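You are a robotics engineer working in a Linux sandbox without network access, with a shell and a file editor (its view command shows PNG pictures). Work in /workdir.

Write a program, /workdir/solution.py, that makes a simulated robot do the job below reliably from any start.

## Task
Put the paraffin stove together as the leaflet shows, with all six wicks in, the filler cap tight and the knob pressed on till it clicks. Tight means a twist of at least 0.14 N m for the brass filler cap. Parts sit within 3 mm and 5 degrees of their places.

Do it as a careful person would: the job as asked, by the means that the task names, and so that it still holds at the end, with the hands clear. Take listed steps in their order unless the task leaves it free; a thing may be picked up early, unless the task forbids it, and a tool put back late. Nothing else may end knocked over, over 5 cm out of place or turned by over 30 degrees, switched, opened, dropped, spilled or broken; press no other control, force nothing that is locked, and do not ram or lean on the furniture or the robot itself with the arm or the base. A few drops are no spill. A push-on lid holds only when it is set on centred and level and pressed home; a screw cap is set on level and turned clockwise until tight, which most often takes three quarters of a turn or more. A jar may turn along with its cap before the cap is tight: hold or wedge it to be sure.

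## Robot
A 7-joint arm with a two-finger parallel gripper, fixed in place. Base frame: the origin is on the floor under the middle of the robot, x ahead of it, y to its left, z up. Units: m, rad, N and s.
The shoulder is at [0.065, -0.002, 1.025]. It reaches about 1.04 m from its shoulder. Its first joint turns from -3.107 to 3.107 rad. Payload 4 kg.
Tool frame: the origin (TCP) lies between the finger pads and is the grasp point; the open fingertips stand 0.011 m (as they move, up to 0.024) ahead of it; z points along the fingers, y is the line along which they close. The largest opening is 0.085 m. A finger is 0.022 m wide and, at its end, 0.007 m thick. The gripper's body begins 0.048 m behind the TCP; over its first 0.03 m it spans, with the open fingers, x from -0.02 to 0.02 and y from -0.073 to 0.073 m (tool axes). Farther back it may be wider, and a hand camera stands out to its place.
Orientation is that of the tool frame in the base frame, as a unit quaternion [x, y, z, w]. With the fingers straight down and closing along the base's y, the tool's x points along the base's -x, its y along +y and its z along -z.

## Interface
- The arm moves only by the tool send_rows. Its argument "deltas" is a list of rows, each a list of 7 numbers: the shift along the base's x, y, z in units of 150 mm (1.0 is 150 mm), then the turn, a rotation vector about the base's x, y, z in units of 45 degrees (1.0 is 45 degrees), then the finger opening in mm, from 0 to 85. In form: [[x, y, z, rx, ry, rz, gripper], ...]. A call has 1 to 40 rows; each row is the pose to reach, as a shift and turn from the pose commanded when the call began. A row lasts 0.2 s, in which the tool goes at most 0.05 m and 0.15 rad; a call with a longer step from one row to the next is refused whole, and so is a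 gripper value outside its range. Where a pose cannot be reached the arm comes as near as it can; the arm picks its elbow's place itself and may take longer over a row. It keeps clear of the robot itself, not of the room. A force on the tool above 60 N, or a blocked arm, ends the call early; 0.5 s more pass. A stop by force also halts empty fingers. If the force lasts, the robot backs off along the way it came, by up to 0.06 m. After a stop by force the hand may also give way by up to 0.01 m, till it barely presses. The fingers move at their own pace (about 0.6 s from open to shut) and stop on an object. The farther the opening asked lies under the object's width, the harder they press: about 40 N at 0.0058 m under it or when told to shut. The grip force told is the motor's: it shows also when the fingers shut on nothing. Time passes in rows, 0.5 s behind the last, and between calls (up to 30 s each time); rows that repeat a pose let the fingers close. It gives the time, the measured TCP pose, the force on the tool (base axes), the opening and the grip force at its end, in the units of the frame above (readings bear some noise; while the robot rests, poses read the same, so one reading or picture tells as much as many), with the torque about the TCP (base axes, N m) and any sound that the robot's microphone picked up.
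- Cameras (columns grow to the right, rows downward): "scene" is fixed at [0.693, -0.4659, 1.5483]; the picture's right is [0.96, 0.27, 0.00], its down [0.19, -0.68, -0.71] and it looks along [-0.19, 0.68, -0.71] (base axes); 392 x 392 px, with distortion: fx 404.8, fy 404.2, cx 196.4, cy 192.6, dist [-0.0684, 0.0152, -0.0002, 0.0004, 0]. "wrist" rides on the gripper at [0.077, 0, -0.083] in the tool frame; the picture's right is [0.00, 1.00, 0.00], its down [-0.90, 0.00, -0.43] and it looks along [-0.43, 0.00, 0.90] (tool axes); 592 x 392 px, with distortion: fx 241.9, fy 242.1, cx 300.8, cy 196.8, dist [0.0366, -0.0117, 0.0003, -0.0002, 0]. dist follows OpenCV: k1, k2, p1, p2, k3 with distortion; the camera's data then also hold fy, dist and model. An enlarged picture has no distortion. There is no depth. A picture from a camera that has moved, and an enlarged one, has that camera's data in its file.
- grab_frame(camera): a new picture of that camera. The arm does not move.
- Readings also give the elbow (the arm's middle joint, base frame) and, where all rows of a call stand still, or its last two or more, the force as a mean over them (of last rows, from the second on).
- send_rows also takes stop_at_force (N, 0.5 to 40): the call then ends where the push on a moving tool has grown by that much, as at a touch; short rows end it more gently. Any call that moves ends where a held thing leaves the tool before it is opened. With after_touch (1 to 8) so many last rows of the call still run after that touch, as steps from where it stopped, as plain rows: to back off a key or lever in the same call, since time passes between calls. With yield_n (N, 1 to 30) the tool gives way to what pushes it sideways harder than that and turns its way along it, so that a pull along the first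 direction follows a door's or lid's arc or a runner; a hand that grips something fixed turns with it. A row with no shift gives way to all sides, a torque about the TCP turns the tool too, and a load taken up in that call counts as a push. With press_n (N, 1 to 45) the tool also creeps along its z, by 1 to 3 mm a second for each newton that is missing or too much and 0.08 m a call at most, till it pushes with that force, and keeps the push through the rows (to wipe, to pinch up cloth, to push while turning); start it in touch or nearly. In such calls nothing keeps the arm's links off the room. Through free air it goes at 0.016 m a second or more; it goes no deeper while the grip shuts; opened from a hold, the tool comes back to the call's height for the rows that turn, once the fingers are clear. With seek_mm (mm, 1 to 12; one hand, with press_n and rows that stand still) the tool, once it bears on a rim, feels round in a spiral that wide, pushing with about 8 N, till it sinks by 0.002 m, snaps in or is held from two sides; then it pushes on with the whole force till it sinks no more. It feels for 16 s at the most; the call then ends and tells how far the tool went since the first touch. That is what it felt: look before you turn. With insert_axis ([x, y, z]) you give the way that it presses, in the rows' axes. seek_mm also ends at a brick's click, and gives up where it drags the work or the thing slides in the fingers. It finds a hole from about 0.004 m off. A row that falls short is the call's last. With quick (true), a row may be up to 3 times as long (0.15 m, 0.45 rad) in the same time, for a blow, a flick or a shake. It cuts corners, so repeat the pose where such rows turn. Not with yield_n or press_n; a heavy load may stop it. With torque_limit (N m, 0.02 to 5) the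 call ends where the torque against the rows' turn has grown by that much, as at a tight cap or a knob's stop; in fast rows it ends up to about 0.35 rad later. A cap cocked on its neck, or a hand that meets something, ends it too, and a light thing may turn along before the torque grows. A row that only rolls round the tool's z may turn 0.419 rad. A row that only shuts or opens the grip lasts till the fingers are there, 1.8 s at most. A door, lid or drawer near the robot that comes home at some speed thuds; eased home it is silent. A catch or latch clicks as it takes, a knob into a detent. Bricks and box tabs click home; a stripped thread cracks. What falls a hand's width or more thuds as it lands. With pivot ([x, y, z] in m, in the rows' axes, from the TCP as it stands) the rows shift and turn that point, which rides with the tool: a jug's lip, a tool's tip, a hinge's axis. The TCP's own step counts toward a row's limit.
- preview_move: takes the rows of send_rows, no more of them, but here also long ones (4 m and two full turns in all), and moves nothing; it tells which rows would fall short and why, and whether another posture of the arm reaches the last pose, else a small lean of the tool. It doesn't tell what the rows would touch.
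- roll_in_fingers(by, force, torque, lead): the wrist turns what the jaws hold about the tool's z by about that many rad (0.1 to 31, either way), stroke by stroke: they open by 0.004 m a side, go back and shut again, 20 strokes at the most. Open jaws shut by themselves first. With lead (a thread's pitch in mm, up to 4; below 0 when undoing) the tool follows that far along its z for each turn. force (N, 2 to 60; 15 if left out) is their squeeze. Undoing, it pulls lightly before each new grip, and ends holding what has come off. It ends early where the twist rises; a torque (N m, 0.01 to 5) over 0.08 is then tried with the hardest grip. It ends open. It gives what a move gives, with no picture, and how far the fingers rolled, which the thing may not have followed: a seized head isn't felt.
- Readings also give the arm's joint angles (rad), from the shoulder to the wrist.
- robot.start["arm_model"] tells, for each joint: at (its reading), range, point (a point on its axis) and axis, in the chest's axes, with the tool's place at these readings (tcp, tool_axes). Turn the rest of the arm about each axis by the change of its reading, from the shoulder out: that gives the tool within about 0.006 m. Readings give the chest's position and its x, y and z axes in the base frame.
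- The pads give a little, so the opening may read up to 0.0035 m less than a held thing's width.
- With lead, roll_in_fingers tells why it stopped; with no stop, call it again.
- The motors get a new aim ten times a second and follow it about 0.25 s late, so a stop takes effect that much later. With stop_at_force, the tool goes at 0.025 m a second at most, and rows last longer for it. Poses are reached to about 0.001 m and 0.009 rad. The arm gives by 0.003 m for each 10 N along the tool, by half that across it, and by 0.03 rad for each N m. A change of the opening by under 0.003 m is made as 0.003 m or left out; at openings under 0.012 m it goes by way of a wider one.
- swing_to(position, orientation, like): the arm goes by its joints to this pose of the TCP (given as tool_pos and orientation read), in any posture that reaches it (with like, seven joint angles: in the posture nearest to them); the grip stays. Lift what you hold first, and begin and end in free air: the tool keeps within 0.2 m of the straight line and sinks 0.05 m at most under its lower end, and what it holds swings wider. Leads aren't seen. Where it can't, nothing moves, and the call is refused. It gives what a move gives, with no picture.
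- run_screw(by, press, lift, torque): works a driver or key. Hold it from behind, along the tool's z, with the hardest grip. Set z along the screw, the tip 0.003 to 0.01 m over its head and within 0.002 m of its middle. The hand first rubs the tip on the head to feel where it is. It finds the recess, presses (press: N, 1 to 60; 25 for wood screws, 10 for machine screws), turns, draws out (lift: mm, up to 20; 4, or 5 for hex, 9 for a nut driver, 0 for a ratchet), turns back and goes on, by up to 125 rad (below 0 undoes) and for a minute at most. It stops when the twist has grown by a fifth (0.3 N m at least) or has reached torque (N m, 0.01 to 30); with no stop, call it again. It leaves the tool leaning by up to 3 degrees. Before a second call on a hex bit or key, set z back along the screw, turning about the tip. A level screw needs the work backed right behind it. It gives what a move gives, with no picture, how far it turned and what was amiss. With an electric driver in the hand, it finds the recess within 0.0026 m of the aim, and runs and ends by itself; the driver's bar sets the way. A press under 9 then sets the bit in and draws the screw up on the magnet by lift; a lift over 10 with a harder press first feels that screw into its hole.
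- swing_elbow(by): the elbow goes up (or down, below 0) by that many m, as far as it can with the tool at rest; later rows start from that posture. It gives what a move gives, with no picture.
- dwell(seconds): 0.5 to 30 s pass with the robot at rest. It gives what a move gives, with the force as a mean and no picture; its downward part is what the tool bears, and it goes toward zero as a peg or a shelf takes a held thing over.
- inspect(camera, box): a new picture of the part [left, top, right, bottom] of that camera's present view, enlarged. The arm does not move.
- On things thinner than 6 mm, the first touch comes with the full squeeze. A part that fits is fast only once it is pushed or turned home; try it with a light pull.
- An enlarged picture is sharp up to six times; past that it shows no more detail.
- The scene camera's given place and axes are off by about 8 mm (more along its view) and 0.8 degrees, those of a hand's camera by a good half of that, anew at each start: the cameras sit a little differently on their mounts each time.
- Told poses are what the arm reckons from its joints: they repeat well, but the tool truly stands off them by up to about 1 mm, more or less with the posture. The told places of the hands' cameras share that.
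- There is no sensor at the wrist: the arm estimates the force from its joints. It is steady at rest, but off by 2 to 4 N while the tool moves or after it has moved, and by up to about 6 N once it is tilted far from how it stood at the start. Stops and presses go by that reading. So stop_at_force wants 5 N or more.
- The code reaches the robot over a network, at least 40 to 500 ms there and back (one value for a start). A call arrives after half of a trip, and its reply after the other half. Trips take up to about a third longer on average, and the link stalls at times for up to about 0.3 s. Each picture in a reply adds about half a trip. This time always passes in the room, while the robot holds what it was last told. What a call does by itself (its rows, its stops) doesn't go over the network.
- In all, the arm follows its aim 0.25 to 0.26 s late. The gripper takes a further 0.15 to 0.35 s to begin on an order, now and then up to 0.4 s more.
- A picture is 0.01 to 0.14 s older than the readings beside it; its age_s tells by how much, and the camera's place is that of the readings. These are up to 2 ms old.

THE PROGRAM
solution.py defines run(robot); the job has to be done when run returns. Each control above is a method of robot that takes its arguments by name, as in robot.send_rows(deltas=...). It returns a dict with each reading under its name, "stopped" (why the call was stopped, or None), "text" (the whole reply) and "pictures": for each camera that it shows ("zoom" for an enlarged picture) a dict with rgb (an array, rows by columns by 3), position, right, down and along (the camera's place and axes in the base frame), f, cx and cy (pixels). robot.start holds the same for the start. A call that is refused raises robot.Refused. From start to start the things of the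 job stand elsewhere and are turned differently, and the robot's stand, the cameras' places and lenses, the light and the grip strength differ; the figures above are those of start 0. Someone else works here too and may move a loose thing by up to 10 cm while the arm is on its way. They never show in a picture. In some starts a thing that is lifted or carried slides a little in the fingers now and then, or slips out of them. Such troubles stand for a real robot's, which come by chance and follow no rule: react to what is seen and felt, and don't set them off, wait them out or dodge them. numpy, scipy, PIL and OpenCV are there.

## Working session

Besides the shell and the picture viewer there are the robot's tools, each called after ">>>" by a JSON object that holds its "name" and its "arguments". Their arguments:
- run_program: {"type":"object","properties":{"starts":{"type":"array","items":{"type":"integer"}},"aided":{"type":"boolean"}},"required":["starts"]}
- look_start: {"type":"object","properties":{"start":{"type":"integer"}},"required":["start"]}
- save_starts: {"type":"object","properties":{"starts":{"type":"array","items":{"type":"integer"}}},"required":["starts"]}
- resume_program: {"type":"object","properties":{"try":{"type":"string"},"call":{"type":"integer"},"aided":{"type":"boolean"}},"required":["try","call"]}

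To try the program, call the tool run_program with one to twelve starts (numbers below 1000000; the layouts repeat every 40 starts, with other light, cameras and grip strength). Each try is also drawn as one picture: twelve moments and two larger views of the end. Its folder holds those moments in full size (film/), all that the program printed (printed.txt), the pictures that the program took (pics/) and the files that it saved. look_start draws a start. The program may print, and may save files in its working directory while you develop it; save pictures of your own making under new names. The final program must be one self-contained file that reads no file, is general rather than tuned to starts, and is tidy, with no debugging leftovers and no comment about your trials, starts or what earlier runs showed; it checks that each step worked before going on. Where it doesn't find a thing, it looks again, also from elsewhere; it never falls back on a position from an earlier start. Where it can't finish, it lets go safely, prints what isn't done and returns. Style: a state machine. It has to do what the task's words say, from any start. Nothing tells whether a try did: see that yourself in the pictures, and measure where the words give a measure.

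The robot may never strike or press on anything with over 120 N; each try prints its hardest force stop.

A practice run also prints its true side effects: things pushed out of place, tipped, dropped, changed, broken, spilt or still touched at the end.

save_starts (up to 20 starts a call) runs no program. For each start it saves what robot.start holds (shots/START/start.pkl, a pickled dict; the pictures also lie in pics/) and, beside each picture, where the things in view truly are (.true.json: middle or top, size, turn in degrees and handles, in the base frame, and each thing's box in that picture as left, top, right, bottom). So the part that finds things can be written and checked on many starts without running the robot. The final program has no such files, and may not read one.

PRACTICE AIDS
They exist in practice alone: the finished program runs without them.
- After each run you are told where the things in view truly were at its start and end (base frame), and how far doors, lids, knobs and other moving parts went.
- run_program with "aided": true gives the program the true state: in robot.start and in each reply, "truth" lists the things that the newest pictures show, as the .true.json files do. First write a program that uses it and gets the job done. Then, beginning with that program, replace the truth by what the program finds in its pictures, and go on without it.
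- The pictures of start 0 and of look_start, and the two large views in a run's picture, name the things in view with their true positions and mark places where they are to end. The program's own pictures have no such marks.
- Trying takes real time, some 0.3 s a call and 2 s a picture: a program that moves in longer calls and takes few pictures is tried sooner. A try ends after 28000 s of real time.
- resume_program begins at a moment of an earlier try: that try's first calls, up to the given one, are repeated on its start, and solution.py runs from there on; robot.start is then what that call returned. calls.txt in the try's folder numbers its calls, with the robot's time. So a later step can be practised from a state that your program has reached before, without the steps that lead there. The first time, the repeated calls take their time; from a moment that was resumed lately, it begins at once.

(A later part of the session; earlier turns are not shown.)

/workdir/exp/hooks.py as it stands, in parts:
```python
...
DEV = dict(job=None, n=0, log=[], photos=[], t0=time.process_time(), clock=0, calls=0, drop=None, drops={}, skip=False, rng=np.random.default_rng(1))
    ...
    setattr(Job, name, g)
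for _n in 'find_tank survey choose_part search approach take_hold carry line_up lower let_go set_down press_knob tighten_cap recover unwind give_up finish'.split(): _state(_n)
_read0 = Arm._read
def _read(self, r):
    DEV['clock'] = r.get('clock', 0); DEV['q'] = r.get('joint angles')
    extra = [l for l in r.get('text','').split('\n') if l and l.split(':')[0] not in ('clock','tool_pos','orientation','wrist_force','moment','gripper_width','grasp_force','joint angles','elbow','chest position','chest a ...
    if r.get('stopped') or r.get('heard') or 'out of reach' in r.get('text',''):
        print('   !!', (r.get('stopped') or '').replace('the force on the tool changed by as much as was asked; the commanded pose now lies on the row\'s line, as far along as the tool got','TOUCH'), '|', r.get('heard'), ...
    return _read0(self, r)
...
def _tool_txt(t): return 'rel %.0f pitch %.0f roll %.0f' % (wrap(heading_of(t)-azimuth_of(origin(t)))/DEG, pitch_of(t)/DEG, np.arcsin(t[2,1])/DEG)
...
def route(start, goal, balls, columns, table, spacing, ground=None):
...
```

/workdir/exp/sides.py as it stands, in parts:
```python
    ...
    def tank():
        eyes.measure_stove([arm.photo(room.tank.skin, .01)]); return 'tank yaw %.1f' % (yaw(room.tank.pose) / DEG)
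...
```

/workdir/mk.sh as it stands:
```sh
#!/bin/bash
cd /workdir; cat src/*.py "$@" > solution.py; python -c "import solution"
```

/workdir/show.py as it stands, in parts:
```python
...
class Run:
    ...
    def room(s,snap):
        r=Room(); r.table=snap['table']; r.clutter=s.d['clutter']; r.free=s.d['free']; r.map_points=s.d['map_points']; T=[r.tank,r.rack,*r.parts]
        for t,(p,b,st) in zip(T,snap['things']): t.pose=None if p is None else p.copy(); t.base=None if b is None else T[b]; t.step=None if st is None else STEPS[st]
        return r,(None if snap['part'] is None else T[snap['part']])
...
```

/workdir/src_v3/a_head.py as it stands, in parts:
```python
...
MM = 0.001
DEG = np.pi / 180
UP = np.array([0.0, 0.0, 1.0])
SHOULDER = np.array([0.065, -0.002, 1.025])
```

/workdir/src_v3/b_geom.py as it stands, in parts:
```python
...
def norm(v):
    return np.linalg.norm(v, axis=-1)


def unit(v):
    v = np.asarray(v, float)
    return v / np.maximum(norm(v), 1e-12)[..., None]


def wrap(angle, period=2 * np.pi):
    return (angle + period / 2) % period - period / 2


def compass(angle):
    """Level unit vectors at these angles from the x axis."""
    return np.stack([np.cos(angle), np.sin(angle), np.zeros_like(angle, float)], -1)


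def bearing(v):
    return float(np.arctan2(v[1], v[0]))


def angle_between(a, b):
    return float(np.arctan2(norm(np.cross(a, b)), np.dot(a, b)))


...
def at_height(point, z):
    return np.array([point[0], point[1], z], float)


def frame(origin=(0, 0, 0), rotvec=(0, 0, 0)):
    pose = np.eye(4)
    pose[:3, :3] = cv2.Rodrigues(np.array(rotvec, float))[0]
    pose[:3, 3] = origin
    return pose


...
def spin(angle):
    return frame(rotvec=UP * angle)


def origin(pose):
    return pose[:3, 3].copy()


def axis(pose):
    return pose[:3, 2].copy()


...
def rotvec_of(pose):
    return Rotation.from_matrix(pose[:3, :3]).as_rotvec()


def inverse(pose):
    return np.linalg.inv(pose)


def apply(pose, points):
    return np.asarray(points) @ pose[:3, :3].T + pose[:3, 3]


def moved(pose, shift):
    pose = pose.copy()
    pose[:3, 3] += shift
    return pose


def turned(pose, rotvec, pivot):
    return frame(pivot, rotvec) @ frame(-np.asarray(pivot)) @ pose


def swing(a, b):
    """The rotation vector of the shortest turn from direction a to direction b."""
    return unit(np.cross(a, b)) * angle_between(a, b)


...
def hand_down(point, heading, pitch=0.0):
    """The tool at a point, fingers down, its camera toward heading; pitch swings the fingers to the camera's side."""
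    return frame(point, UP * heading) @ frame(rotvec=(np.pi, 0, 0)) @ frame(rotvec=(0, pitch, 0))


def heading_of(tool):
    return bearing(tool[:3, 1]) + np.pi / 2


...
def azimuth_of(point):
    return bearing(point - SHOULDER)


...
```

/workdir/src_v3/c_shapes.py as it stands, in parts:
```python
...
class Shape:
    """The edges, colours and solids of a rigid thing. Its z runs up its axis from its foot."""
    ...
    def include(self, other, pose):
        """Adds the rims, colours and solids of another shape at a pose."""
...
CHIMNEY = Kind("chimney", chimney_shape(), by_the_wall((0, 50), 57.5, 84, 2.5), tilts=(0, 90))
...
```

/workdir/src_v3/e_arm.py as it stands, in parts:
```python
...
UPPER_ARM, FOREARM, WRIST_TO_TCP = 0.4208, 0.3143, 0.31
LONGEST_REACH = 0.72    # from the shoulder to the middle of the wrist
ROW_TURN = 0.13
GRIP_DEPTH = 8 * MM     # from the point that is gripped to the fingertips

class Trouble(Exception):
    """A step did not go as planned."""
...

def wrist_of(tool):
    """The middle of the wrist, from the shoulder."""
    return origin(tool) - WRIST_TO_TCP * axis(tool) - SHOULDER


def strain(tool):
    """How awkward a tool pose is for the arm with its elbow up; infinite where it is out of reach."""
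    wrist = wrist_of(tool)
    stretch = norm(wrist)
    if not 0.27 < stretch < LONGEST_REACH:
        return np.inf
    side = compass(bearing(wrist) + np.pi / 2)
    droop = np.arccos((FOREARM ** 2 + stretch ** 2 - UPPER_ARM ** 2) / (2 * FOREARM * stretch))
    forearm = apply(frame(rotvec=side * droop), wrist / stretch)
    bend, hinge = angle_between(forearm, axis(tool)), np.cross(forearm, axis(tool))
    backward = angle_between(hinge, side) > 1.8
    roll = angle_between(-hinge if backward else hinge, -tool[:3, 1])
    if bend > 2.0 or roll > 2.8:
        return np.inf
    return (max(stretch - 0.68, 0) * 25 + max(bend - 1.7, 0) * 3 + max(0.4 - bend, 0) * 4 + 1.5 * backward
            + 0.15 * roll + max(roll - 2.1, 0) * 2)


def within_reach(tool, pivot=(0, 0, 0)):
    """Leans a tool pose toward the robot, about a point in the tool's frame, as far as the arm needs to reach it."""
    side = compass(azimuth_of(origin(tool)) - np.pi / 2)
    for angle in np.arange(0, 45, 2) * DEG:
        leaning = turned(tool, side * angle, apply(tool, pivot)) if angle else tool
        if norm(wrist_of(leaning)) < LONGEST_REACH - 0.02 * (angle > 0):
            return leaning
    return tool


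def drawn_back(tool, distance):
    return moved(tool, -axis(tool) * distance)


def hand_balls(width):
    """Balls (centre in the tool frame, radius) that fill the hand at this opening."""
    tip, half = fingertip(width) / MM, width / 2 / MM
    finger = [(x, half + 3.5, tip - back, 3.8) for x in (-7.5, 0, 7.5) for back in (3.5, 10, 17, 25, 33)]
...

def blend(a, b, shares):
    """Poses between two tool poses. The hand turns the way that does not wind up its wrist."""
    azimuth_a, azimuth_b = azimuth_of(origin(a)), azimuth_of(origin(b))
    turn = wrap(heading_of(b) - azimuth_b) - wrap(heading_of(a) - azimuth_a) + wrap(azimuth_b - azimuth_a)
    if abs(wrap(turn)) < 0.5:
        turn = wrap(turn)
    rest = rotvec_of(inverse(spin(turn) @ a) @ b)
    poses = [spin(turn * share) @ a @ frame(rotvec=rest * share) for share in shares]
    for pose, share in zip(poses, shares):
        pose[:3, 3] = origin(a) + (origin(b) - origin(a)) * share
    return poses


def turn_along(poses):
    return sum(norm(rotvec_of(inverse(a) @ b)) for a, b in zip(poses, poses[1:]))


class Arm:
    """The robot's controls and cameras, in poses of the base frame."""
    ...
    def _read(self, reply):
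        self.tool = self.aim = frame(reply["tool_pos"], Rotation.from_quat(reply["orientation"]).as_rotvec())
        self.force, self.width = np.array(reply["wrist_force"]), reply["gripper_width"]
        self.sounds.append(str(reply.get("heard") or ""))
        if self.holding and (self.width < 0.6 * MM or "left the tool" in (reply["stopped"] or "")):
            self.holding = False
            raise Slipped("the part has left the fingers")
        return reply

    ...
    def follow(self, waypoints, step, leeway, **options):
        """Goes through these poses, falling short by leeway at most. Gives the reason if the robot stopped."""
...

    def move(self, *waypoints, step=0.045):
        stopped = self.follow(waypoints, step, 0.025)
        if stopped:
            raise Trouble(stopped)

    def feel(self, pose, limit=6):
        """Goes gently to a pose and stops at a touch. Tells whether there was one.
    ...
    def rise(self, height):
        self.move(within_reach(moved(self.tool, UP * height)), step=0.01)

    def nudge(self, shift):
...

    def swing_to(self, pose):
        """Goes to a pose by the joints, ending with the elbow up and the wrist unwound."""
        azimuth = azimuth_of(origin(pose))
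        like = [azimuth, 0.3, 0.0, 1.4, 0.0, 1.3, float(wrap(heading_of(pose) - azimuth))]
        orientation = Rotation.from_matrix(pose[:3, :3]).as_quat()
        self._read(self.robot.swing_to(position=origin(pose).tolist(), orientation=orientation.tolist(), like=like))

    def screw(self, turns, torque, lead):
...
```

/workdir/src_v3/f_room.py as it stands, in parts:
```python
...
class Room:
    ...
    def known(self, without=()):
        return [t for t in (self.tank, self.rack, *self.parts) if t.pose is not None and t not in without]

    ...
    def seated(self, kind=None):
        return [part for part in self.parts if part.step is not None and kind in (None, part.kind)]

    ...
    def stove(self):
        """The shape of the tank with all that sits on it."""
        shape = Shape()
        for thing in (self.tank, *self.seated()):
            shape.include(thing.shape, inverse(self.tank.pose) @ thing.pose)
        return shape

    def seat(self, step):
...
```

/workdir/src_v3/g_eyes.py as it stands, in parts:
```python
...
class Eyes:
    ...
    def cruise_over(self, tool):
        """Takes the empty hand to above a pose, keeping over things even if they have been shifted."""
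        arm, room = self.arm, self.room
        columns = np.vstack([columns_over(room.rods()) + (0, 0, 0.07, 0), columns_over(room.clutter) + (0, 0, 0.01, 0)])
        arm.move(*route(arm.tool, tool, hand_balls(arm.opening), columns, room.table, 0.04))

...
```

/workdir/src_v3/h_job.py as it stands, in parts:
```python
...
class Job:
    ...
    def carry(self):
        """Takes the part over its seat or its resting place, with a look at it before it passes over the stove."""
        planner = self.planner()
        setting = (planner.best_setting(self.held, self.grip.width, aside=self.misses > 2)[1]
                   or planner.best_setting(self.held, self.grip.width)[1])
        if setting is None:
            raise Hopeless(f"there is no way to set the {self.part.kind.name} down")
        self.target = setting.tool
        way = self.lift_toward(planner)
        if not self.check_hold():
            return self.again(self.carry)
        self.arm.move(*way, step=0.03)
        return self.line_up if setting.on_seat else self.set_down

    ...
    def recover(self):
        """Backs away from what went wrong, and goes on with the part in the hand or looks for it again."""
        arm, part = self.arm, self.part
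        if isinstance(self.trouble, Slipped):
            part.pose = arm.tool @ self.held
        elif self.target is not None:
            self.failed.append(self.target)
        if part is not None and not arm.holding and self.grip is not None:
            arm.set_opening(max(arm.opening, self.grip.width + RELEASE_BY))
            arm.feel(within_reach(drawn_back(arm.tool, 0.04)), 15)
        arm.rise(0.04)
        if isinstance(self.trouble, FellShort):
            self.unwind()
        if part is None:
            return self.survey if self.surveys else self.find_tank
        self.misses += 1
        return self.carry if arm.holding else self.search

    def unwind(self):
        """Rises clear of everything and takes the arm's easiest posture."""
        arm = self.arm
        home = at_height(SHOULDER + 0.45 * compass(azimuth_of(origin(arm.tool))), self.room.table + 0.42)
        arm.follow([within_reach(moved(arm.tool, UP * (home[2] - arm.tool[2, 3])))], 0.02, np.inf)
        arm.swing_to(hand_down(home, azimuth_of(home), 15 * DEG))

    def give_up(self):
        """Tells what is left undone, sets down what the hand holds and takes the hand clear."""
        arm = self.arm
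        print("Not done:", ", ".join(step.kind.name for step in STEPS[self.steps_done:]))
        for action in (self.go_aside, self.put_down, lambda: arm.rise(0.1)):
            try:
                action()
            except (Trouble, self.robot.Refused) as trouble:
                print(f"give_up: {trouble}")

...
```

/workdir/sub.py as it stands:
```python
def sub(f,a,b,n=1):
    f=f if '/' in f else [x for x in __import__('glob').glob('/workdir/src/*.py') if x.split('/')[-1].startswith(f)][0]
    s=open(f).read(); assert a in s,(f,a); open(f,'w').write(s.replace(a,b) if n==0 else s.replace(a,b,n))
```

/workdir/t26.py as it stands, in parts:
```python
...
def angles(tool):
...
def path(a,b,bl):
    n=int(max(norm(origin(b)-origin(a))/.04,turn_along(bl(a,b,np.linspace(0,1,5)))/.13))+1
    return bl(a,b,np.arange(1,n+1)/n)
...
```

```bash
cd /workdir; cat > tmp/ed.py <<'E'
import sys; sys.path.insert(0,'/workdir')
from sub import sub
import re
s=open('/workdir/src/e_arm.py').read()
a=s.index('def wrist_of'); b=s.index('def drawn_back')
s=s[:a]+'''def wrist_of(tool):
    """The middle of the wrist, from the shoulder."""
    return origin(tool) - WRIST_TO_TCP * axis(tool) - SHOULDER


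def forearm_to(wrist):
    """The direction of the forearm with the elbow up."""
    stretch = norm(wrist)
    droop = np.arccos(np.clip((FOREARM ** 2 + stretch ** 2 - UPPER_ARM ** 2) / (2 * FOREARM * stretch), -1, 1))
    return apply(frame(rotvec=compass(bearing(wrist) + np.pi / 2) * droop), wrist / stretch)


def lean_of(tool):
    """The turn that takes the fingers from straight down to where they point."""
    return swing(-UP, axis(tool))


def twist_of(tool):
    """How far the hand is turned about its fingers, from having its camera on the side away from the robot."""
    return wrap(heading_of(frame(rotvec=-lean_of(tool)) @ tool) - azimuth_of(origin(tool)))


def strain(tool):
    """How awkward a tool pose is for the arm; infinite unless it is reached with the elbow up and the hand dipped."""
    wrist = wrist_of(tool)
    stretch = norm(wrist)
    if not 0.27 < stretch < LONGEST_REACH:
        return np.inf
    forearm, twist = forearm_to(wrist), twist_of(tool)
    bend, hinge = angle_between(forearm, axis(tool)), np.cross(forearm, axis(tool))
    dip = hinge @ compass(bearing(wrist) + np.pi / 2)
    roll = abs(twist + wrap(np.arctan2(hinge @ tool[:3, 0], -hinge @ tool[:3, 1]) - twist))
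    if bend > MOST_BEND or dip < 0.1 or max(roll, abs(twist)) > 2.8:
        return np.inf
    return (max(stretch - 0.68, 0) * 25 + max(bend - 1.7, 0) * 3 + max(0.4 - dip, 0) * 4
            + 0.15 * roll + max(roll - 2.1, 0) * 2)


def within_reach(tool, pivot=(0, 0, 0)):
    """Leans a tool pose toward the robot, about a point in the tool's frame, as far as the arm needs to reach it."""
    side = compass(azimuth_of(origin(tool)) - np.pi / 2)
    for angle in np.arange(0, 45, 2) * DEG:
        leaning = turned(tool, side * angle, apply(tool, pivot)) if angle else tool
        wrist, share = wrist_of(leaning), 0.97 if angle else 1
        if norm(wrist) < LONGEST_REACH * share and angle_between(forearm_to(wrist), axis(leaning)) < MOST_BEND * share:
            return leaning
    return tool


'''+s[b:]
a=s.index('def blend'); b=s.index('def turn_along')
s=s[:a]+'''def blend(a, b, shares):
    """Poses between two tool poses. The hand turns the way that does not wind up its wrist."""
    azimuths = azimuth_of(origin(a)), azimuth_of(origin(b))
    start, end = (np.r_[origin(tool), apply(spin(-azimuth), lean_of(tool)), twist_of(tool), azimuth]
                  for tool, azimuth in zip((a, b), azimuths))
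    change = end - start
    change[7] = wrap(change[7])
    if abs(wrap(change[6])) < 0.5:
        change[6] = wrap(change[6])
    return [frame(values[0:3], UP * values[7]) @ frame(rotvec=values[3:6]) @ hand_down((0, 0, 0), values[6])
            for values in start + np.outer(shares, change)]


'''+s[b:]
open('/workdir/src/e_arm.py','w').write(s)
sub('e_','ROW_TURN = 0.13\n','MOST_BEND = 2.0         # between the forearm and the fingers\nROW_TURN = 0.13\n')
sub('e_','''        self.force, self.width = np.array(reply["wrist_force"]), reply["gripper_width"]
''','''        self.force, self.width = np.array(reply["wrist_force"]), reply["gripper_width"]
        self.joints = np.array(reply["joint angles"])
''')
sub('e_','''    def move(self, *waypoints, step=0.045):
        stopped = self.follow(waypoints, step, 0.025)
        if stopped:
            raise Trouble(stopped)
''','''    def move(self, *waypoints, step=0.045, leeway=0.025):
        stopped = self.follow(waypoints, step, leeway)
        if stopped:
            raise Trouble(stopped)

    def travel(self, way, step=0.045):
        """Goes a long way through free air, and lifts the elbow if it has swung aside."""
        self.move(*way, step=step)
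        if abs(self.joints[2]) > 0.4:
            self._read(self.robot.swing_elbow(by=0.3))
''')
sub('e_','''        self.move(within_reach(moved(self.tool, UP * height)), step=0.01)
''','''        self.move(within_reach(moved(self.tool, UP * height)), step=0.01, leeway=np.inf)
''')
sub('e_','''    def swing_to(self, pose):
        """Goes to a pose by the joints, ending with the elbow up and the wrist unwound."""
        azimuth = azimuth_of(origin(pose))
        like = [azimuth, 0.3, 0.0, 1.4, 0.0, 1.3, float(wrap(heading_of(pose) - azimuth))]
        orientation = Rotation.from_matrix(pose[:3, :3]).as_quat()
        self._read(self.robot.swing_to(position=origin(pose).tolist(), orientation=orientation.tolist(), like=like))
''','''    def swing_to(self, pose, like=None):
        """Goes to a pose by the joints, ending near these angles, or else with the elbow up and the wrist unwound."""
        like = np.r_[azimuth_of(origin(pose)), EASY_JOINTS[1:6], twist_of(pose)] if like is None else like
        self._read(self.robot.swing_to(position=origin(pose).tolist(), like=like.tolist(),
                                       orientation=Rotation.from_matrix(pose[:3, :3]).as_quat().tolist()))

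    def tool_at(self, joints):
        """The tool's pose at these joint angles."""
        model, pose = self.robot.start["arm_model"], frame(self.robot.start["chest position"])
        for point, direction, change in zip(model["point"], model["axis"], joints - model["at"]):
            pose = pose @ turned(np.eye(4), unit(direction) * change, point)
        return pose @ frame(model["tcp"], Rotation.from_matrix(np.transpose(model["tool_axes"])).as_rotvec())

    def unwind(self):
        """Lifts the wrist high and then takes the easiest posture, in swings so short that their way is known."""
        easy = np.r_[azimuth_of(origin(self.tool)), EASY_JOINTS[1:]]
        for goal in (np.where([0, 1, 0, 1, 0, 0, 0], easy, self.joints), easy):
            count = int(abs(goal - self.joints).max() / 0.5) + 1
            for joints in np.linspace(self.joints, goal, count + 1)[1:]:
                self.swing_to(self.tool_at(joints), joints)
''')
sub('e_','ROW_TURN = 0.13\n','EASY_JOINTS = np.array([0.0, 0.1, 0.0, 1.4, 0.0, 1.4, 0.0])\nROW_TURN = 0.13\n')
sub('g_','''        arm.move(*route(arm.tool, tool, hand_balls(arm.opening), columns, room.table, 0.04))''','''        arm.travel(route(arm.tool, tool, hand_balls(arm.opening), columns, room.table, 0.04))''')
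sub('h_','''        self.arm.move(*way, step=0.03)
''','''        self.arm.travel(way, step=0.03)
''')
sub('h_','''            arm.feel(within_reach(drawn_back(arm.tool, 0.04)), 15)
        arm.rise(0.04)
        if isinstance(self.trouble, FellShort):
            self.unwind()
''','''            arm.follow([within_reach(drawn_back(arm.tool, 0.04))], 4 * MM, np.inf, stop_at_force=15)
        arm.rise(0.04)
        if isinstance(self.trouble, FellShort):
            arm.rise(max(self.room.table + 0.3 - arm.tool[2, 3], 0))
            arm.unwind()
''')
s=open('/workdir/src/h_job.py').read()
a=s.index('    def unwind(self)'); b=s.index('    def give_up')
open('/workdir/src/h_job.py','w').write(s[:a]+s[b:])
sub('f_','''        """The shape of the tank with all that sits on it."""
        shape = Shape()
        for thing in (self.tank, *self.seated()):
            shape.include(thing.shape, inverse(self.tank.pose) @ thing.pose)
        return shape
''','''        """The shape of the tank with all that sits on it, less what lies in the dark at the foot of the chimney."""
        shape = Shape()
        for thing in (self.tank, *self.seated()):
            shape.include(thing.shape, inverse(self.tank.pose) @ thing.pose)
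        if self.seated(CHIMNEY):
            shape.edges, shape.paints = (marks[(norm(marks[:, :2]) > 57.5 * MM) | (marks[:, 2] > 130 * MM)]
                                         for marks in (shape.edges, shape.paints))
        return shape
''')
sub('/workdir/exp/hooks.py',"recover unwind give_up","recover give_up")
E
python tmp/ed.py
cat > exp/wind.py <<'E'

def old_blend(a, b, shares):
    azimuth_a, azimuth_b = azimuth_of(origin(a)), azimuth_of(origin(b))
    turn = wrap(heading_of(b) - azimuth_b) - wrap(heading_of(a) - azimuth_a) + wrap(azimuth_b - azimuth_a)
    rest = rotvec_of(inverse(spin(turn) @ a) @ b)
    poses = [spin(turn * share) @ a @ frame(rotvec=rest * share) for share in shares]
    for pose, share in zip(poses, shares):
        pose[:3, 3] = origin(a) + (origin(b) - origin(a)) * share
    return poses
def run(robot):
    global blend
    new_blend = blend
    arm = Arm(robot); rng = np.random.default_rng(int(abs(robot.start['tool_pos'][0]) * 1e6))
    arm.move(moved(arm.tool, UP * (1.10 - arm.tool[2, 3])))
    for k in range(14):
        while True:
            az = rng.uniform(10, 80) * DEG; d = rng.uniform(.38, .8)
            goal = hand_down(at_height(SHOULDER + compass(az) * d, rng.uniform(1.04, 1.08)), az + rng.uniform(-170, 170) * DEG, rng.choice([-35, 55, 40, 15, 55]) * DEG)
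            if np.isfinite(strain(goal)): break
        try:
            arm.move(goal); q = arm.joints; t0 = arm.tool; c0 = DEV['clock']
            if abs(q[2]) > .4:
                r = arm._read(robot.swing_elbow(by=.3))
                if k < 4: print(r['text'][:200].replace('\n', ' | '))
            print(k, _tool_txt(goal), 'd %.2f' % d, q, arm.joints, 'moved %.1f mm %.1f s' % (norm(origin(arm.tool) - origin(t0)) * 1e3, DEV['clock'] - c0), 'fk %.1f' % (norm(origin(arm.tool_at(arm.joints)) - origin(arm.tool)) * 1e3))
        except Trouble as e:
            print(k, _tool_txt(goal), 'TROUBLE', e); arm.unwind()
    for trial in range(3):
        arm.unwind(); blend = old_blend; sign = rng.choice([-1, 1])
        try:
            for rel, pitch, d in ((0, 20, .55), (8, 70, .56), (-60, 60, .52), (-110, 30, .5), (-49, -35, .45), (60, -35, .45), (100, 55, .5), (0, 70, .56), (-100, 55, .5), (-49, -35, .45)):
                arm.move(hand_down(at_height(SHOULDER + compass(.7) * d, 1.02), .7 + sign * rel * DEG, pitch * DEG))
        except Trouble as e: print('wound', e)
        blend = new_blend; print('q', arm.joints, origin(arm.tool) * 1e3)
        arm.rise(.04); _sw = arm.swing_to
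        def sw(p, l): _sw(p, l); print('    ', arm.joints, l, origin(arm.tool) * 1e3, '%.0f' % DEV['clock'])
        arm.swing_to = sw
        try: arm.unwind()
        except robot.Refused as e: print('refused', e)
        arm.swing_to = _sw
E
./mk.sh exp/hooks.py exp/wind.py
```

```text
(no output)
```

>>> {"name": "run_program", "arguments": {"starts": [0,1]}}

```text
start 0: the program ran to its end; ended at 205 s after 90 calls; force stops 0; side effects: none; picture: runs/023_start0/film.png
truly, at the start (base frame, m): stove tank middle [0.576, 0.366, 0.79], turned -48.0 degrees; cotton wick middle [0.235, 0.527, 0.772], turned -44.0 degrees; cotton wick middle [0.265, 0.498, 0.772], turned -44.0 degrees; cotton wick middle [0.295, 0.468, 0.772], turned -44.0 degrees; cotton wick middle [0.325, 0.439, 0.772], turned -44.0 degrees; cotton wick middle [0.355, 0.41, 0.772], turned -44.0 degrees; cotton wick middle [0.265, 0.558, 0.772], turned -44.0 degrees; stove leg middle [0.326, 0.5, 0.818], turned -44.0 degrees; stove leg middle [0.356, 0.47, 0.818], turned -44.0 degrees; stove leg middle [0.386, 0.441, 0.818], turned -44.0 degrees; inner burner sleeve middle [0.55, 0.174, 0.77], turned -64.0 degrees; outer burner sleeve middle [0.641, 0.137, 0.775], turned -44.0 degrees; green chimney middle [0.463, 0.529, 0.787], turned -43.0 degrees; black top ring middle [0.828, 0.17, 0.748], turned -44.0 degrees; pan support middle [0.38, 0.693, 0.755], turned 145.0 degrees; brass filler cap middle [0.799, -0.022, 0.748], turned 68.0 degrees
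truly, at the end (base frame, m): stove tank middle [0.576, 0.366, 0.79], turned -48.0 degrees; cotton wick middle [0.235, 0.527, 0.772], turned -44.0 degrees; cotton wick middle [0.265, 0.498, 0.772], turned -44.0 degrees; cotton wick middle [0.295, 0.468, 0.772], turned -44.0 degrees; cotton wick middle [0.325, 0.439, 0.772], turned -44.0 degrees; cotton wick middle [0.355, 0.41, 0.772], turned -44.0 degrees; cotton wick middle [0.265, 0.558, 0.772], turned -44.0 degrees; stove leg middle [0.326, 0.5, 0.818], turned -44.0 degrees; stove leg middle [0.356, 0.47, 0.818], turned -44.0 degrees; stove leg middle [0.386, 0.441, 0.818], turned -44.0 degrees; inner burner sleeve middle [0.55, 0.174, 0.77], turned -64.0 degrees; outer burner sleeve middle [0.641, 0.137, 0.775], turned -44.0 degrees; green chimney middle [0.463, 0.529, 0.787], turned -43.0 degrees; black top ring middle [0.828, 0.17, 0.748], turned -44.0 degrees; pan support middle [0.38, 0.693, 0.755], turned 145.0 degrees; brass filler cap middle [0.799, -0.022, 0.748], turned 68.0 degrees
[ 0.9  0.1  0.4  1.4  1.7 -0.4 -1.5] [ 509.1  477.  1461.2] 156
     [ 1.   0.1  0.4  1.4  1.4  0.  -1.2] [ 0.9  0.1  0.3  1.4  1.3  0.  -1.1] [ 598.5  392.  1488.1] 158
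     [ 0.9  0.1  0.2  1.4  0.9  0.5 -0.8] [ 0.8  0.1  0.2  1.4  0.9  0.5 -0.8] [ 631.1  301.4 1396.7] 160
     [ 0.8  0.1  0.1  1.4  0.4  0.9 -0.4] [ 0.8  0.1  0.1  1.4  0.4  0.9 -0.4] [ 558.6  265.2 1253.9] 162
     [0.7 0.1 0.  1.4 0.  1.4 0. ] [0.7 0.1 0.  1.4 0.  1.4 0. ] [ 387.7  277.7 1165.4] 165
   !!  | None | F [1.3 0.6 1.2] w 85.2 tcp [ 407.9  287.2 1022.3] q [ 0.9  0.8  0.4  0.9  3.1 -2.  -2.7] ['out of reach, approached as far as the arm can: row 5 (row 5: joint 5, 6 at its end (1 is at the shoulder); short by 0.002 m and 0.07 rad)']
   !!  | None | F [0.3 0.6 2.3] w 85.2 tcp [ 407.1  285.7 1020.7] q [ 0.9  0.8  0.4  0.9  3.1 -2.1 -2.8] ['out of reach, approached as far as the arm can: row 1 (row 1: joint 5, 6 at its end (1 is at the shoulder); short by 0.002 m and 0.07 rad)']
   !!  | None | F [0.3 2.1 3. ] w 85.2 tcp [ 406.   285.9 1019.9] q [ 0.9  0.8  0.3  0.9  3.1 -2.1 -2.9] ['out of reach, approached as far as the arm can: row 1 (row 1: joint 5, 6 at its end (1 is at the shoulder); short by 0.001 m and 0.07 rad)']
   !!  | None | F [1.1 0.3 1.8] w 85.2 tcp [ 405.1  285.4 1018.9] q [ 0.8  0.8  0.3  0.9  3.1 -2.1 -2.9] ['out of reach, approached as far as the arm can: row 1 (row 1: joint 5, 6 at its end (1 is at the shoulder); short by 0.001 m and 0.07 rad)']
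wound the arm fell short
q [ 0.8  0.8  0.3  0.9  3.1 -2.1 -2.9] [ 405.1  285.4 1018.9]
     [ 1.1  0.4  0.6  1.2  3.1 -1.9 -2.7] [ 1.1  0.4  0.6  1.2  3.1 -1.9 -2.7] [ 354.7  230.3 1124.5] 188
     [ 1.1  0.1  0.6  1.4  3.1 -1.9 -2.7] [ 1.1  0.1  0.6  1.4  3.1 -1.9 -2.7] [ 299.4  171.8 1166.9] 189
     [ 1.1  0.1  0.5  1.4  2.6 -1.4 -2.3] [ 1.1  0.1  0.5  1.4  2.6 -1.4 -2.3] [ 350.6  359.  1202.3] 192
     [ 1.   0.1  0.5  1.4  2.2 -0.9 -1.9] [ 1.   0.1  0.4  1.4  2.2 -0.9 -1.9] [ 413.4  478.  1331.2] 194
     [ 1.   0.1  0.4  1.4  1.8 -0.5 -1.5] [ 0.9  0.1  0.3  1.4  1.8 -0.5 -1.5] [ 504.1  479.1 1458.5] 196
     [ 1.   0.1  0.4  1.4  1.4 -0.  -1.2] [ 0.9  0.1  0.3  1.4  1.3  0.  -1.1] [ 595.9  395.5 1487.3] 198
     [ 0.8  0.1  0.2  1.4  0.9  0.5 -0.8] [ 0.8  0.1  0.2  1.4  0.9  0.5 -0.8] [ 630.   304.2 1397.7] 200
     [ 0.8  0.1  0.1  1.4  0.4  0.9 -0.4] [ 0.8  0.1  0.1  1.4  0.4  0.9 -0.4] [ 558.3  266.9 1254.2] 203
     [ 0.7  0.1  0.   1.4 -0.   1.4  0. ] [0.7 0.1 0.  1.4 0.  1.4 0. ] [ 387.1  278.3 1165.8] 205

start 1: the program ran to its end; ended at 191 s after 88 calls; force stops 0; side effects: none; picture: runs/023_start1/film.png
truly, at the start (base frame, m): stove tank middle [0.499, 0.439, 0.79], turned -46.0 degrees; cotton wick middle [0.155, 0.589, 0.772], turned -47.0 degrees; cotton wick middle [0.184, 0.558, 0.772], turned -47.0 degrees; cotton wick middle [0.213, 0.528, 0.772], turned -47.0 degrees; cotton wick middle [0.241, 0.497, 0.772], turned -47.0 degrees; cotton wick middle [0.27, 0.467, 0.772], turned -47.0 degrees; cotton wick middle [0.187, 0.619, 0.772], turned -47.0 degrees; stove leg middle [0.245, 0.558, 0.818], turned -47.0 degrees; stove leg middle [0.273, 0.527, 0.818], turned -47.0 degrees; stove leg middle [0.302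, 0.497, 0.818], turned -47.0 degrees; inner burner sleeve middle [0.614, 0.143, 0.77], turned -28.0 degrees; outer burner sleeve middle [0.543, 0.23, 0.775], turned -43.0 degrees; green chimney middle [0.351, 0.595, 0.787], turned -139.0 degrees; black top ring middle [0.779, 0.215, 0.748], turned -43.0 degrees; pan support middle [0.285, 0.801, 0.755], turned -97.0 degrees; brass filler cap middle [0.656, 0.058, 0.748], turned -45.0 degrees
truly, at the end (base frame, m): stove tank middle [0.499, 0.439, 0.79], turned -46.0 degrees; cotton wick middle [0.155, 0.589, 0.772], turned -47.0 degrees; cotton wick middle [0.184, 0.558, 0.772], turned -47.0 degrees; cotton wick middle [0.213, 0.528, 0.772], turned -47.0 degrees; cotton wick middle [0.241, 0.497, 0.772], turned -47.0 degrees; cotton wick middle [0.27, 0.467, 0.772], turned -47.0 degrees; cotton wick middle [0.187, 0.619, 0.772], turned -47.0 degrees; stove leg middle [0.245, 0.558, 0.818], turned -47.0 degrees; stove leg middle [0.273, 0.527, 0.818], turned -47.0 degrees; stove leg middle [0.302, 0.497, 0.818], turned -47.0 degrees; inner burner sleeve middle [0.614, 0.143, 0.77], turned -28.0 degrees; outer burner sleeve middle [0.543, 0.23, 0.775], turned -43.0 degrees; green chimney middle [0.351, 0.595, 0.787], turned -139.0 degrees; black top ring middle [0.779, 0.215, 0.748], turned -43.0 degrees; pan support middle [0.285, 0.801, 0.755], turned -97.0 degrees; brass filler cap middle [0.656, 0.058, 0.748], turned -45.0 degrees
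.4  2.6 -1.4 -2.3] [ 1.   0.1  0.5  1.4  2.6 -1.4 -2.3] [ 347.7  359.4 1201.9] 140
     [ 1.   0.1  0.4  1.4  2.2 -0.9 -1.9] [ 1.   0.1  0.4  1.4  2.2 -0.9 -1.9] [ 410.8  478.4 1330.4] 142
     [ 1.   0.1  0.4  1.4  1.8 -0.5 -1.5] [ 0.9  0.1  0.3  1.4  1.8 -0.5 -1.5] [ 501.8  479.8 1458.8] 144
     [ 0.9  0.1  0.3  1.4  1.4 -0.  -1.2] [ 0.9  0.1  0.3  1.4  1.3  0.  -1.1] [ 594.8  396.5 1489.4] 147
     [ 0.8  0.1  0.2  1.4  0.9  0.5 -0.8] [ 0.8  0.1  0.2  1.4  0.9  0.5 -0.8] [ 630.1  304.8 1398.7] 149
     [ 0.7  0.1  0.1  1.4  0.4  0.9 -0.4] [ 0.8  0.1  0.1  1.4  0.4  0.9 -0.4] [ 558.6  266.8 1254.8] 151
     [ 0.7  0.1 -0.   1.4  0.   1.4 -0. ] [0.7 0.1 0.  1.4 0.  1.4 0. ] [ 387.2  277.6 1165.2] 153
   !!  | None | F [-1.6  0.   2.7] w 85.1 tcp [ 408.2  286.8 1018.7] q [ 0.9  0.8  0.4  0.9  3.1 -2.  -2.8] ['out of reach, approached as far as the arm can: row 6 (row 6: joint 5, 6 at its end (1 is at the shoulder); short by 0.002 m and 0.122 rad)']
   !!  | None | F [-1.3 -0.2  1.5] w 85.1 tcp [ 407.4  286.4 1018.3] q [ 0.9  0.8  0.3  0.9  3.1 -2.1 -2.9] ['out of reach, approached as far as the arm can: row 1 (row 1: joint 5, 6 at its end (1 is at the shoulder); short by 0.001 m and 0.07 rad)']
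   !!  | None | F [-1.1 -0.9  2.1] w 85.1 tcp [ 406.8  285.8 1016.9] q [ 0.8  0.8  0.3  0.9  3.1 -2.1 -2.9] ['out of reach, approached as far as the arm can: row 1 (row 1: joint 5, 6 at its end (1 is at the shoulder); short by 0.001 m and 0.07 rad)']
wound the arm fell short
q [ 0.8  0.8  0.3  0.9  3.1 -2.1 -2.9] [ 406.8  285.8 1016.9]
     [ 1.1  0.4  0.6  1.2  3.  -1.9 -2.6] [ 1.1  0.4  0.6  1.2  3.1 -1.9 -2.7] [ 356.6  230.7 1123.8] 175
     [ 1.1  0.1  0.6  1.4  3.1 -1.9 -2.7] [ 1.1  0.1  0.6  1.4  3.1 -1.9 -2.7] [ 298.2  170.9 1167. ] 176
     [ 1.1  0.1  0.5  1.4  2.6 -1.4 -2.3] [ 1.   0.1  0.5  1.4  2.6 -1.4 -2.3] [ 348.8  357.7 1202.7] 178
     [ 1.   0.1  0.5  1.4  2.2 -0.9 -1.9] [ 1.   0.1  0.4  1.4  2.2 -0.9 -1.9] [ 412.1  477.3 1331. ] 180
     [ 1.   0.1  0.4  1.4  1.8 -0.5 -1.5] [ 0.9  0.1  0.3  1.4  1.7 -0.5 -1.5] [ 503.4  478.6 1458.8] 182
     [ 0.9  0.1  0.3  1.4  1.3  0.  -1.1] [ 0.9  0.1  0.3  1.4  1.3  0.  -1.1] [ 596.2  393.7 1488.7] 185
     [ 0.8  0.1  0.1  1.4  0.9  0.5 -0.8] [ 0.8  0.1  0.2  1.4  0.9  0.5 -0.8] [ 630.4  302.9 1397.5] 187
     [ 0.7  0.1  0.   1.4  0.4  0.9 -0.4] [ 0.8  0.1  0.1  1.4  0.4  0.9 -0.4] [ 558.4  266.  1254.7] 189
     [ 0.7  0.1 -0.   1.4  0.   1.4 -0. ] [0.7 0.1 0.  1.4 0.  1.4 0. ] [ 387.2  277.2 1165.2] 191
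```

```bash
cd /workdir; head -24 runs/023_start0/printed.txt | cut -c1-220; head -22 runs/023_start1/printed.txt | cut -c1-220
```

```text
   !!  | None | F [-1.1 -0.3 -1.7] w 85.2 tcp [ 371.4  370.9 1069.6] q [ 0.8  0.4  0.4  1.5 -0.8  1.4 -1.3] ['out of reach, approached as far as the arm can: row 1']
clock: 11.0 | tool_pos: [0.3714, 0.3709, 1.0696] | orientation: [0.812, -0.499, -0.259, -0.16] | wrist_force: [-1.1, -0.3, -1.7] | moment: [0.09, 0.17, 0.0] | gripper_width: 0.0852 | grasp_force: 0.0 | joint angles
0 rel -114 pitch -35 roll 0 d 0.48 [ 1.   0.4  0.7  1.6 -0.9  1.5 -1.2] [ 0.8  0.4  0.4  1.5 -0.8  1.4 -1.3] moved 0.3 mm 1.5 s fk 0.8
1 rel 19 pitch 55 roll 0 d 0.70 [ 0.4  0.5 -0.   1.6 -1.2  0.4  1.5] [ 0.4  0.5 -0.   1.6 -1.2  0.4  1.5] moved 0.0 mm 0.0 s fk 0.8
   !!  | None | F [-0.1  0.7 -1. ] w 85.2 tcp [ 448.6  180.3 1075.4] q [ 0.9  0.1  0.6  1.7 -0.1  1.1  0.1] ['out of reach, approached as far as the arm can: row 1']
clock: 19.2 | tool_pos: [0.4486, 0.1803, 1.0754] | orientation: [0.966, 0.223, 0.126, -0.032] | wrist_force: [-0.1, 0.7, -1.0] | moment: [-0.04, 0.18, 0.16] | gripper_width: 0.0852 | grasp_force: 0.0 | joint angles
2 rel 1 pitch 15 roll 0 d 0.42 [ 0.9  0.1  0.6  1.7 -0.1  1.1  0.1] [ 0.9  0.1  0.6  1.7 -0.1  1.1  0.1] moved 0.2 mm 0.9 s fk 0.6
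   !!  | None | F [ 1.  -1.5  0.6] w 85.2 tcp [ 433.1  209.3 1052.2] q [ 0.9  0.1  0.5  1.8 -0.2  1.   0.5] ['out of reach, approached as far as the arm can: row 1']
clock: 21.6 | tool_pos: [0.4331, 0.2093, 1.0522] | orientation: [0.911, 0.392, 0.119, -0.05] | wrist_force: [1.0, -1.5, 0.6] | moment: [0.23, 0.29, 0.44] | gripper_width: 0.0852 | grasp_force: 0.1 | joint angles: [
3 rel 17 pitch 15 roll 0 d 0.42 [ 0.9  0.1  0.5  1.8 -0.2  1.   0.5] [ 0.9  0.1  0.5  1.8 -0.2  1.   0.5] moved 0.3 mm 0.9 s fk 0.4
4 rel -79 pitch 55 roll 0 d 0.40 [ 1.7  0.4  0.1  1.8  0.8  1.5 -2.3] [ 1.7  0.4  0.1  1.8  0.8  1.5 -2.3] moved 0.0 mm 0.0 s fk 0.6
5 rel -38 pitch 15 roll 0 d 0.50 [ 0.6  0.3  0.2  1.4  0.1  1.2 -0.8] [ 0.6  0.3  0.2  1.4  0.1  1.2 -0.8] moved 0.0 mm 0.0 s fk 0.7
   !!  | None | F [ 0.6 -2.2  0.5] w 85.2 tcp [ 437.2  372.5 1072.4] q [ 0.7  0.7 -0.1  0.7 -0.1  1.9  2.4] ['out of reach, approached as far as the arm can: row 1']
6 rel 138 pitch 15 roll 0 d 0.53 [ 0.5  0.8 -0.6  0.7  0.2  1.9  2.2] [ 0.7  0.7 -0.1  0.7 -0.1  1.9  2.4] moved 0.3 mm 2.0 s fk 0.8
7 rel 66 pitch 55 roll 0 d 0.57 [ 0.5  0.6 -0.2  1.4 -0.9  1.3  1.9] [ 0.5  0.6 -0.2  1.4 -0.9  1.3  1.9] moved 0.0 mm 0.0 s fk 0.9
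8 rel 43 pitch 55 roll 0 d 0.51 [ 0.5  0.3 -0.2  1.9 -1.1  0.9  2. ] [ 0.5  0.3 -0.2  1.9 -1.1  0.9  2. ] moved 0.0 mm 0.0 s fk 0.5
9 rel -112 pitch -35 roll 0 d 0.43 [ 0.5  0.3  0.4  1.7 -0.7  1.3 -1.2] [ 0.5  0.3  0.4  1.7 -0.7  1.3 -1.2] moved 0.0 mm 0.0 s fk 0.3
10 rel -0 pitch 15 roll 0 d 0.38 [ 0.8  0.  -0.1  1.8 -0.   1.1  0. ] [ 0.8  0.  -0.1  1.8 -0.   1.1  0. ] moved 0.0 mm 0.0 s fk 0.4
   !!  | None | F [ 0.6 -0.2  1.2] w 85.2 tcp [ 589.9  106.7 1051.9] q [ 0.5  0.7  0.6  0.9 -0.1  1.7 -2. ] ['out of reach, approached as far as the arm can: row 1']
11 rel -121 pitch 15 roll 0 d 0.54 [ 0.6  0.7  0.6  0.9 -0.1  1.7 -2. ] [ 0.5  0.7  0.6  0.9 -0.1  1.7 -2. ] moved 0.3 mm 1.5 s fk 0.8
   !!  | None | F [-0.5 -1.9  0.3] w 85.2 tcp [ 224.9  391.5 1078.9] q [ 0.5  0.5 -0.4  1.3 -0.4  1.6  2. ] ['out of reach, approached as far as the arm can: row 1']
12 rel 100 pitch 40 roll 0 d 0.43 [ 0.4  0.6 -0.8  1.3 -0.3  1.6  1.9] [ 0.5  0.5 -0.4  1.3 -0.4  1.6  2. ] moved 0.3 mm 1.6 s fk 0.6
13 rel 10 pitch 40 roll 0 d 0.40 [-0.1 -0.1 -0.1  2.2 -0.6  0.4  0.8] [-0.1 -0.1 -0.1  2.2 -0.6  0.4  0.8] moved 0.0 mm 0.0 s fk 0.8
   !!  | None | F [1.  0.5 2.5] w 85.2 tcp [ 408.1  286.3 1018.3] q [ 0.9  0.8  0.4  0.9  3.1 -2.1 -2.8] ['out of reach, approached as far as the arm can: row 6 (row 6: joint 5, 6 at its end (1 is at the shoulder); short
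0 rel 82 pitch 15 roll 0 d 0.53 [ 0.6  0.5  0.3  1.1 -0.4  1.6  1.7] [ 0.6  0.5  0.3  1.1 -0.4  1.6  1.7] moved 0.0 mm 0.0 s fk 0.8
   !!  | None | F [ 1.6  0.2 -3.4] w 85.1 tcp [ 501.2  312.3 1069.9] q [ 0.6  0.4  0.5  1.5 -0.8  1.3 -1.5] ['out of reach, approached as far as the arm can: row 1']
clock: 12.0 | tool_pos: [0.5012, 0.3123, 1.0699] | orientation: [0.69, -0.659, -0.216, -0.207] | wrist_force: [1.6, 0.2, -3.4] | moment: [0.19, 0.09, 0.05] | gripper_width: 0.0851 | grasp_force: 0.0 | joint angles:
1 rel -123 pitch -35 roll 0 d 0.54 [ 0.8  0.5  0.9  1.5 -1.   1.5 -1.4] [ 0.6  0.4  0.5  1.5 -0.8  1.3 -1.5] moved 1.3 mm 1.6 s fk 0.5
2 rel 60 pitch 55 roll 0 d 0.57 [ 0.7  0.6 -0.3  1.5 -0.9  1.1  1.9] [ 0.7  0.6 -0.3  1.5 -0.9  1.1  1.9] moved 0.0 mm 0.0 s fk 1.0
3 rel 79 pitch 55 roll 0 d 0.50 [ 0.2  0.6 -0.2  1.4 -0.8  1.5  2. ] [ 0.2  0.6 -0.2  1.4 -0.8  1.5  2. ] moved 0.0 mm 0.0 s fk 0.6
4 rel 128 pitch -35 roll 0 d 0.65 [0.8 0.6 0.2 1.1 0.4 1.2 2. ] [0.8 0.6 0.2 1.1 0.4 1.2 2. ] moved 0.0 mm 0.0 s fk 0.6
5 rel 113 pitch 55 roll 0 d 0.46 [ 0.4  0.8 -0.2  1.  -0.6  1.9  2.2] [ 0.4  0.8 -0.2  1.  -0.6  1.9  2.2] moved 0.0 mm 0.0 s fk 0.3
6 rel -57 pitch 55 roll 0 d 0.42 [ 1.5  0.3 -0.4  2.   1.1  1.3 -2.2] [ 1.5  0.3 -0.4  2.   1.1  1.3 -2.2] moved 0.0 mm 0.0 s fk 0.7
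   !!  | None | F [ 0.7  0.  -1.8] w 85.1 tcp [ 420.8  290.4 1065. ] q [-0.   0.3 -0.8  1.6  0.2  1.1  0.2] ['out of reach, approached as far as the arm can: row 1']
7 rel 19 pitch 15 roll 0 d 0.46 [-0.1  0.3 -1.   1.6  0.2  1.1  0.1] [-0.   0.3 -0.8  1.6  0.2  1.1  0.2] moved 0.6 mm 1.2 s fk 0.4
   !!  | None | F [-0.2  0.2 -1.1] w 85.1 tcp [ 346.8  253.3 1073.9] q [ 0.2  0.4 -0.5  1.4 -0.   1.6  2.2] ['out of reach, approached as far as the arm can: row 1']
8 rel 128 pitch 15 roll 0 d 0.38 [-0.1  0.6 -1.3  1.4  0.3  1.6  1.9] [ 0.2  0.4 -0.5  1.4 -0.   1.6  2.2] moved 0.5 mm 2.3 s fk 0.9
   !!  | None | F [-0.4 -0.3  1.5] w 85.1 tcp [ 342.7  388.  1051.7] q [ 1.   0.5 -0.4  1.5  0.8  1.5  1.2] ['out of reach, approached as far as the arm can: row 1']
9 rel 105 pitch -35 roll 0 d 0.48 [ 1.   0.5 -0.4  1.5  0.8  1.5  1.2] [ 1.   0.5 -0.4  1.5  0.8  1.5  1.2] moved 0.5 mm 0.9 s fk 0.5
10 rel -51 pitch 40 roll 0 d 0.68 [ 1.   0.7  0.2  1.1  0.5  1.1 -1.3] [ 1.   0.7  0.2  1.1  0.5  1.1 -1.3] moved 0.0 mm 0.0 s fk 0.6
11 rel -34 pitch 55 roll 0 d 0.65 [ 1.7  0.5  0.1  1.6  1.2  0.7 -1.7] [ 1.7  0.5  0.1  1.6  1.2  0.7 -1.7] moved 0.0 mm 0.0 s fk 1.0
12 rel -83 pitch 55 roll 0 d 0.54 [ 1.6  0.7  0.3  1.2  0.7  1.6 -1.9] [ 1.6  0.7  0.3  1.2  0.7  1.6 -1.9] moved 0.0 mm 0.0 s fk 0.6
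   !!  | None | F [ 3.  -0.2 -4.5] w 85.1 tcp [ 606.7  496.7 1074. ] q [ 0.4  0.8 -0.1  1.1 -0.9  1.   1.5] ['out of reach, approached as far as the arm can: row 1']
13 rel 46 pitch 55 roll 0 d 0.74 [ 0.1  0.9 -0.9  1.1 -0.1  0.8  1.1] [ 0.4  0.8 -0.1  1.1 -0.9  1.   1.5] moved 0.9 mm 2.5 s fk 1.0
   !!  | None | F [ 0.5 -0.5  0.8] w 85.1 tcp [ 408.3  286.3 1021.6] q [ 0.5  0.9 -0.4  0.8 -3.1 -2.   2.7] ['out of reach, approached as far as the arm can: row 5 (row 5: joint 5, 6 at its end (1 is at the shoulder); sh
   !!  | None | F [ 0.1 -0.5  0.7] w 85.1 tcp [ 407.9  286.3 1022.1] q [ 0.5  0.9 -0.4  0.8 -3.  -2.1  2.8] ['out of reach, approached as far as the arm can: row 1 (row 1: joint 5, 6 at its end (1 is at the shoulder); sh
```

```bash
cd /workdir; python - <<'E'
from sub import sub
sub('/workdir/exp/hooks.py',"or 'out of reach' in r.get('text',''):","or ('out of reach' in r.get('text','') and 'short by' in r['text']):")
E
cat > exp/drops.py <<'E'

DEV['drops'] = {k: 1 for k in range(16)}; DEV['skip'] = True; DEV['seed'] = 0
E
./mk.sh exp/hooks.py exp/drops.py; rm -rf src_v4; cp -r src src_v4
```

```text
(no output)
```

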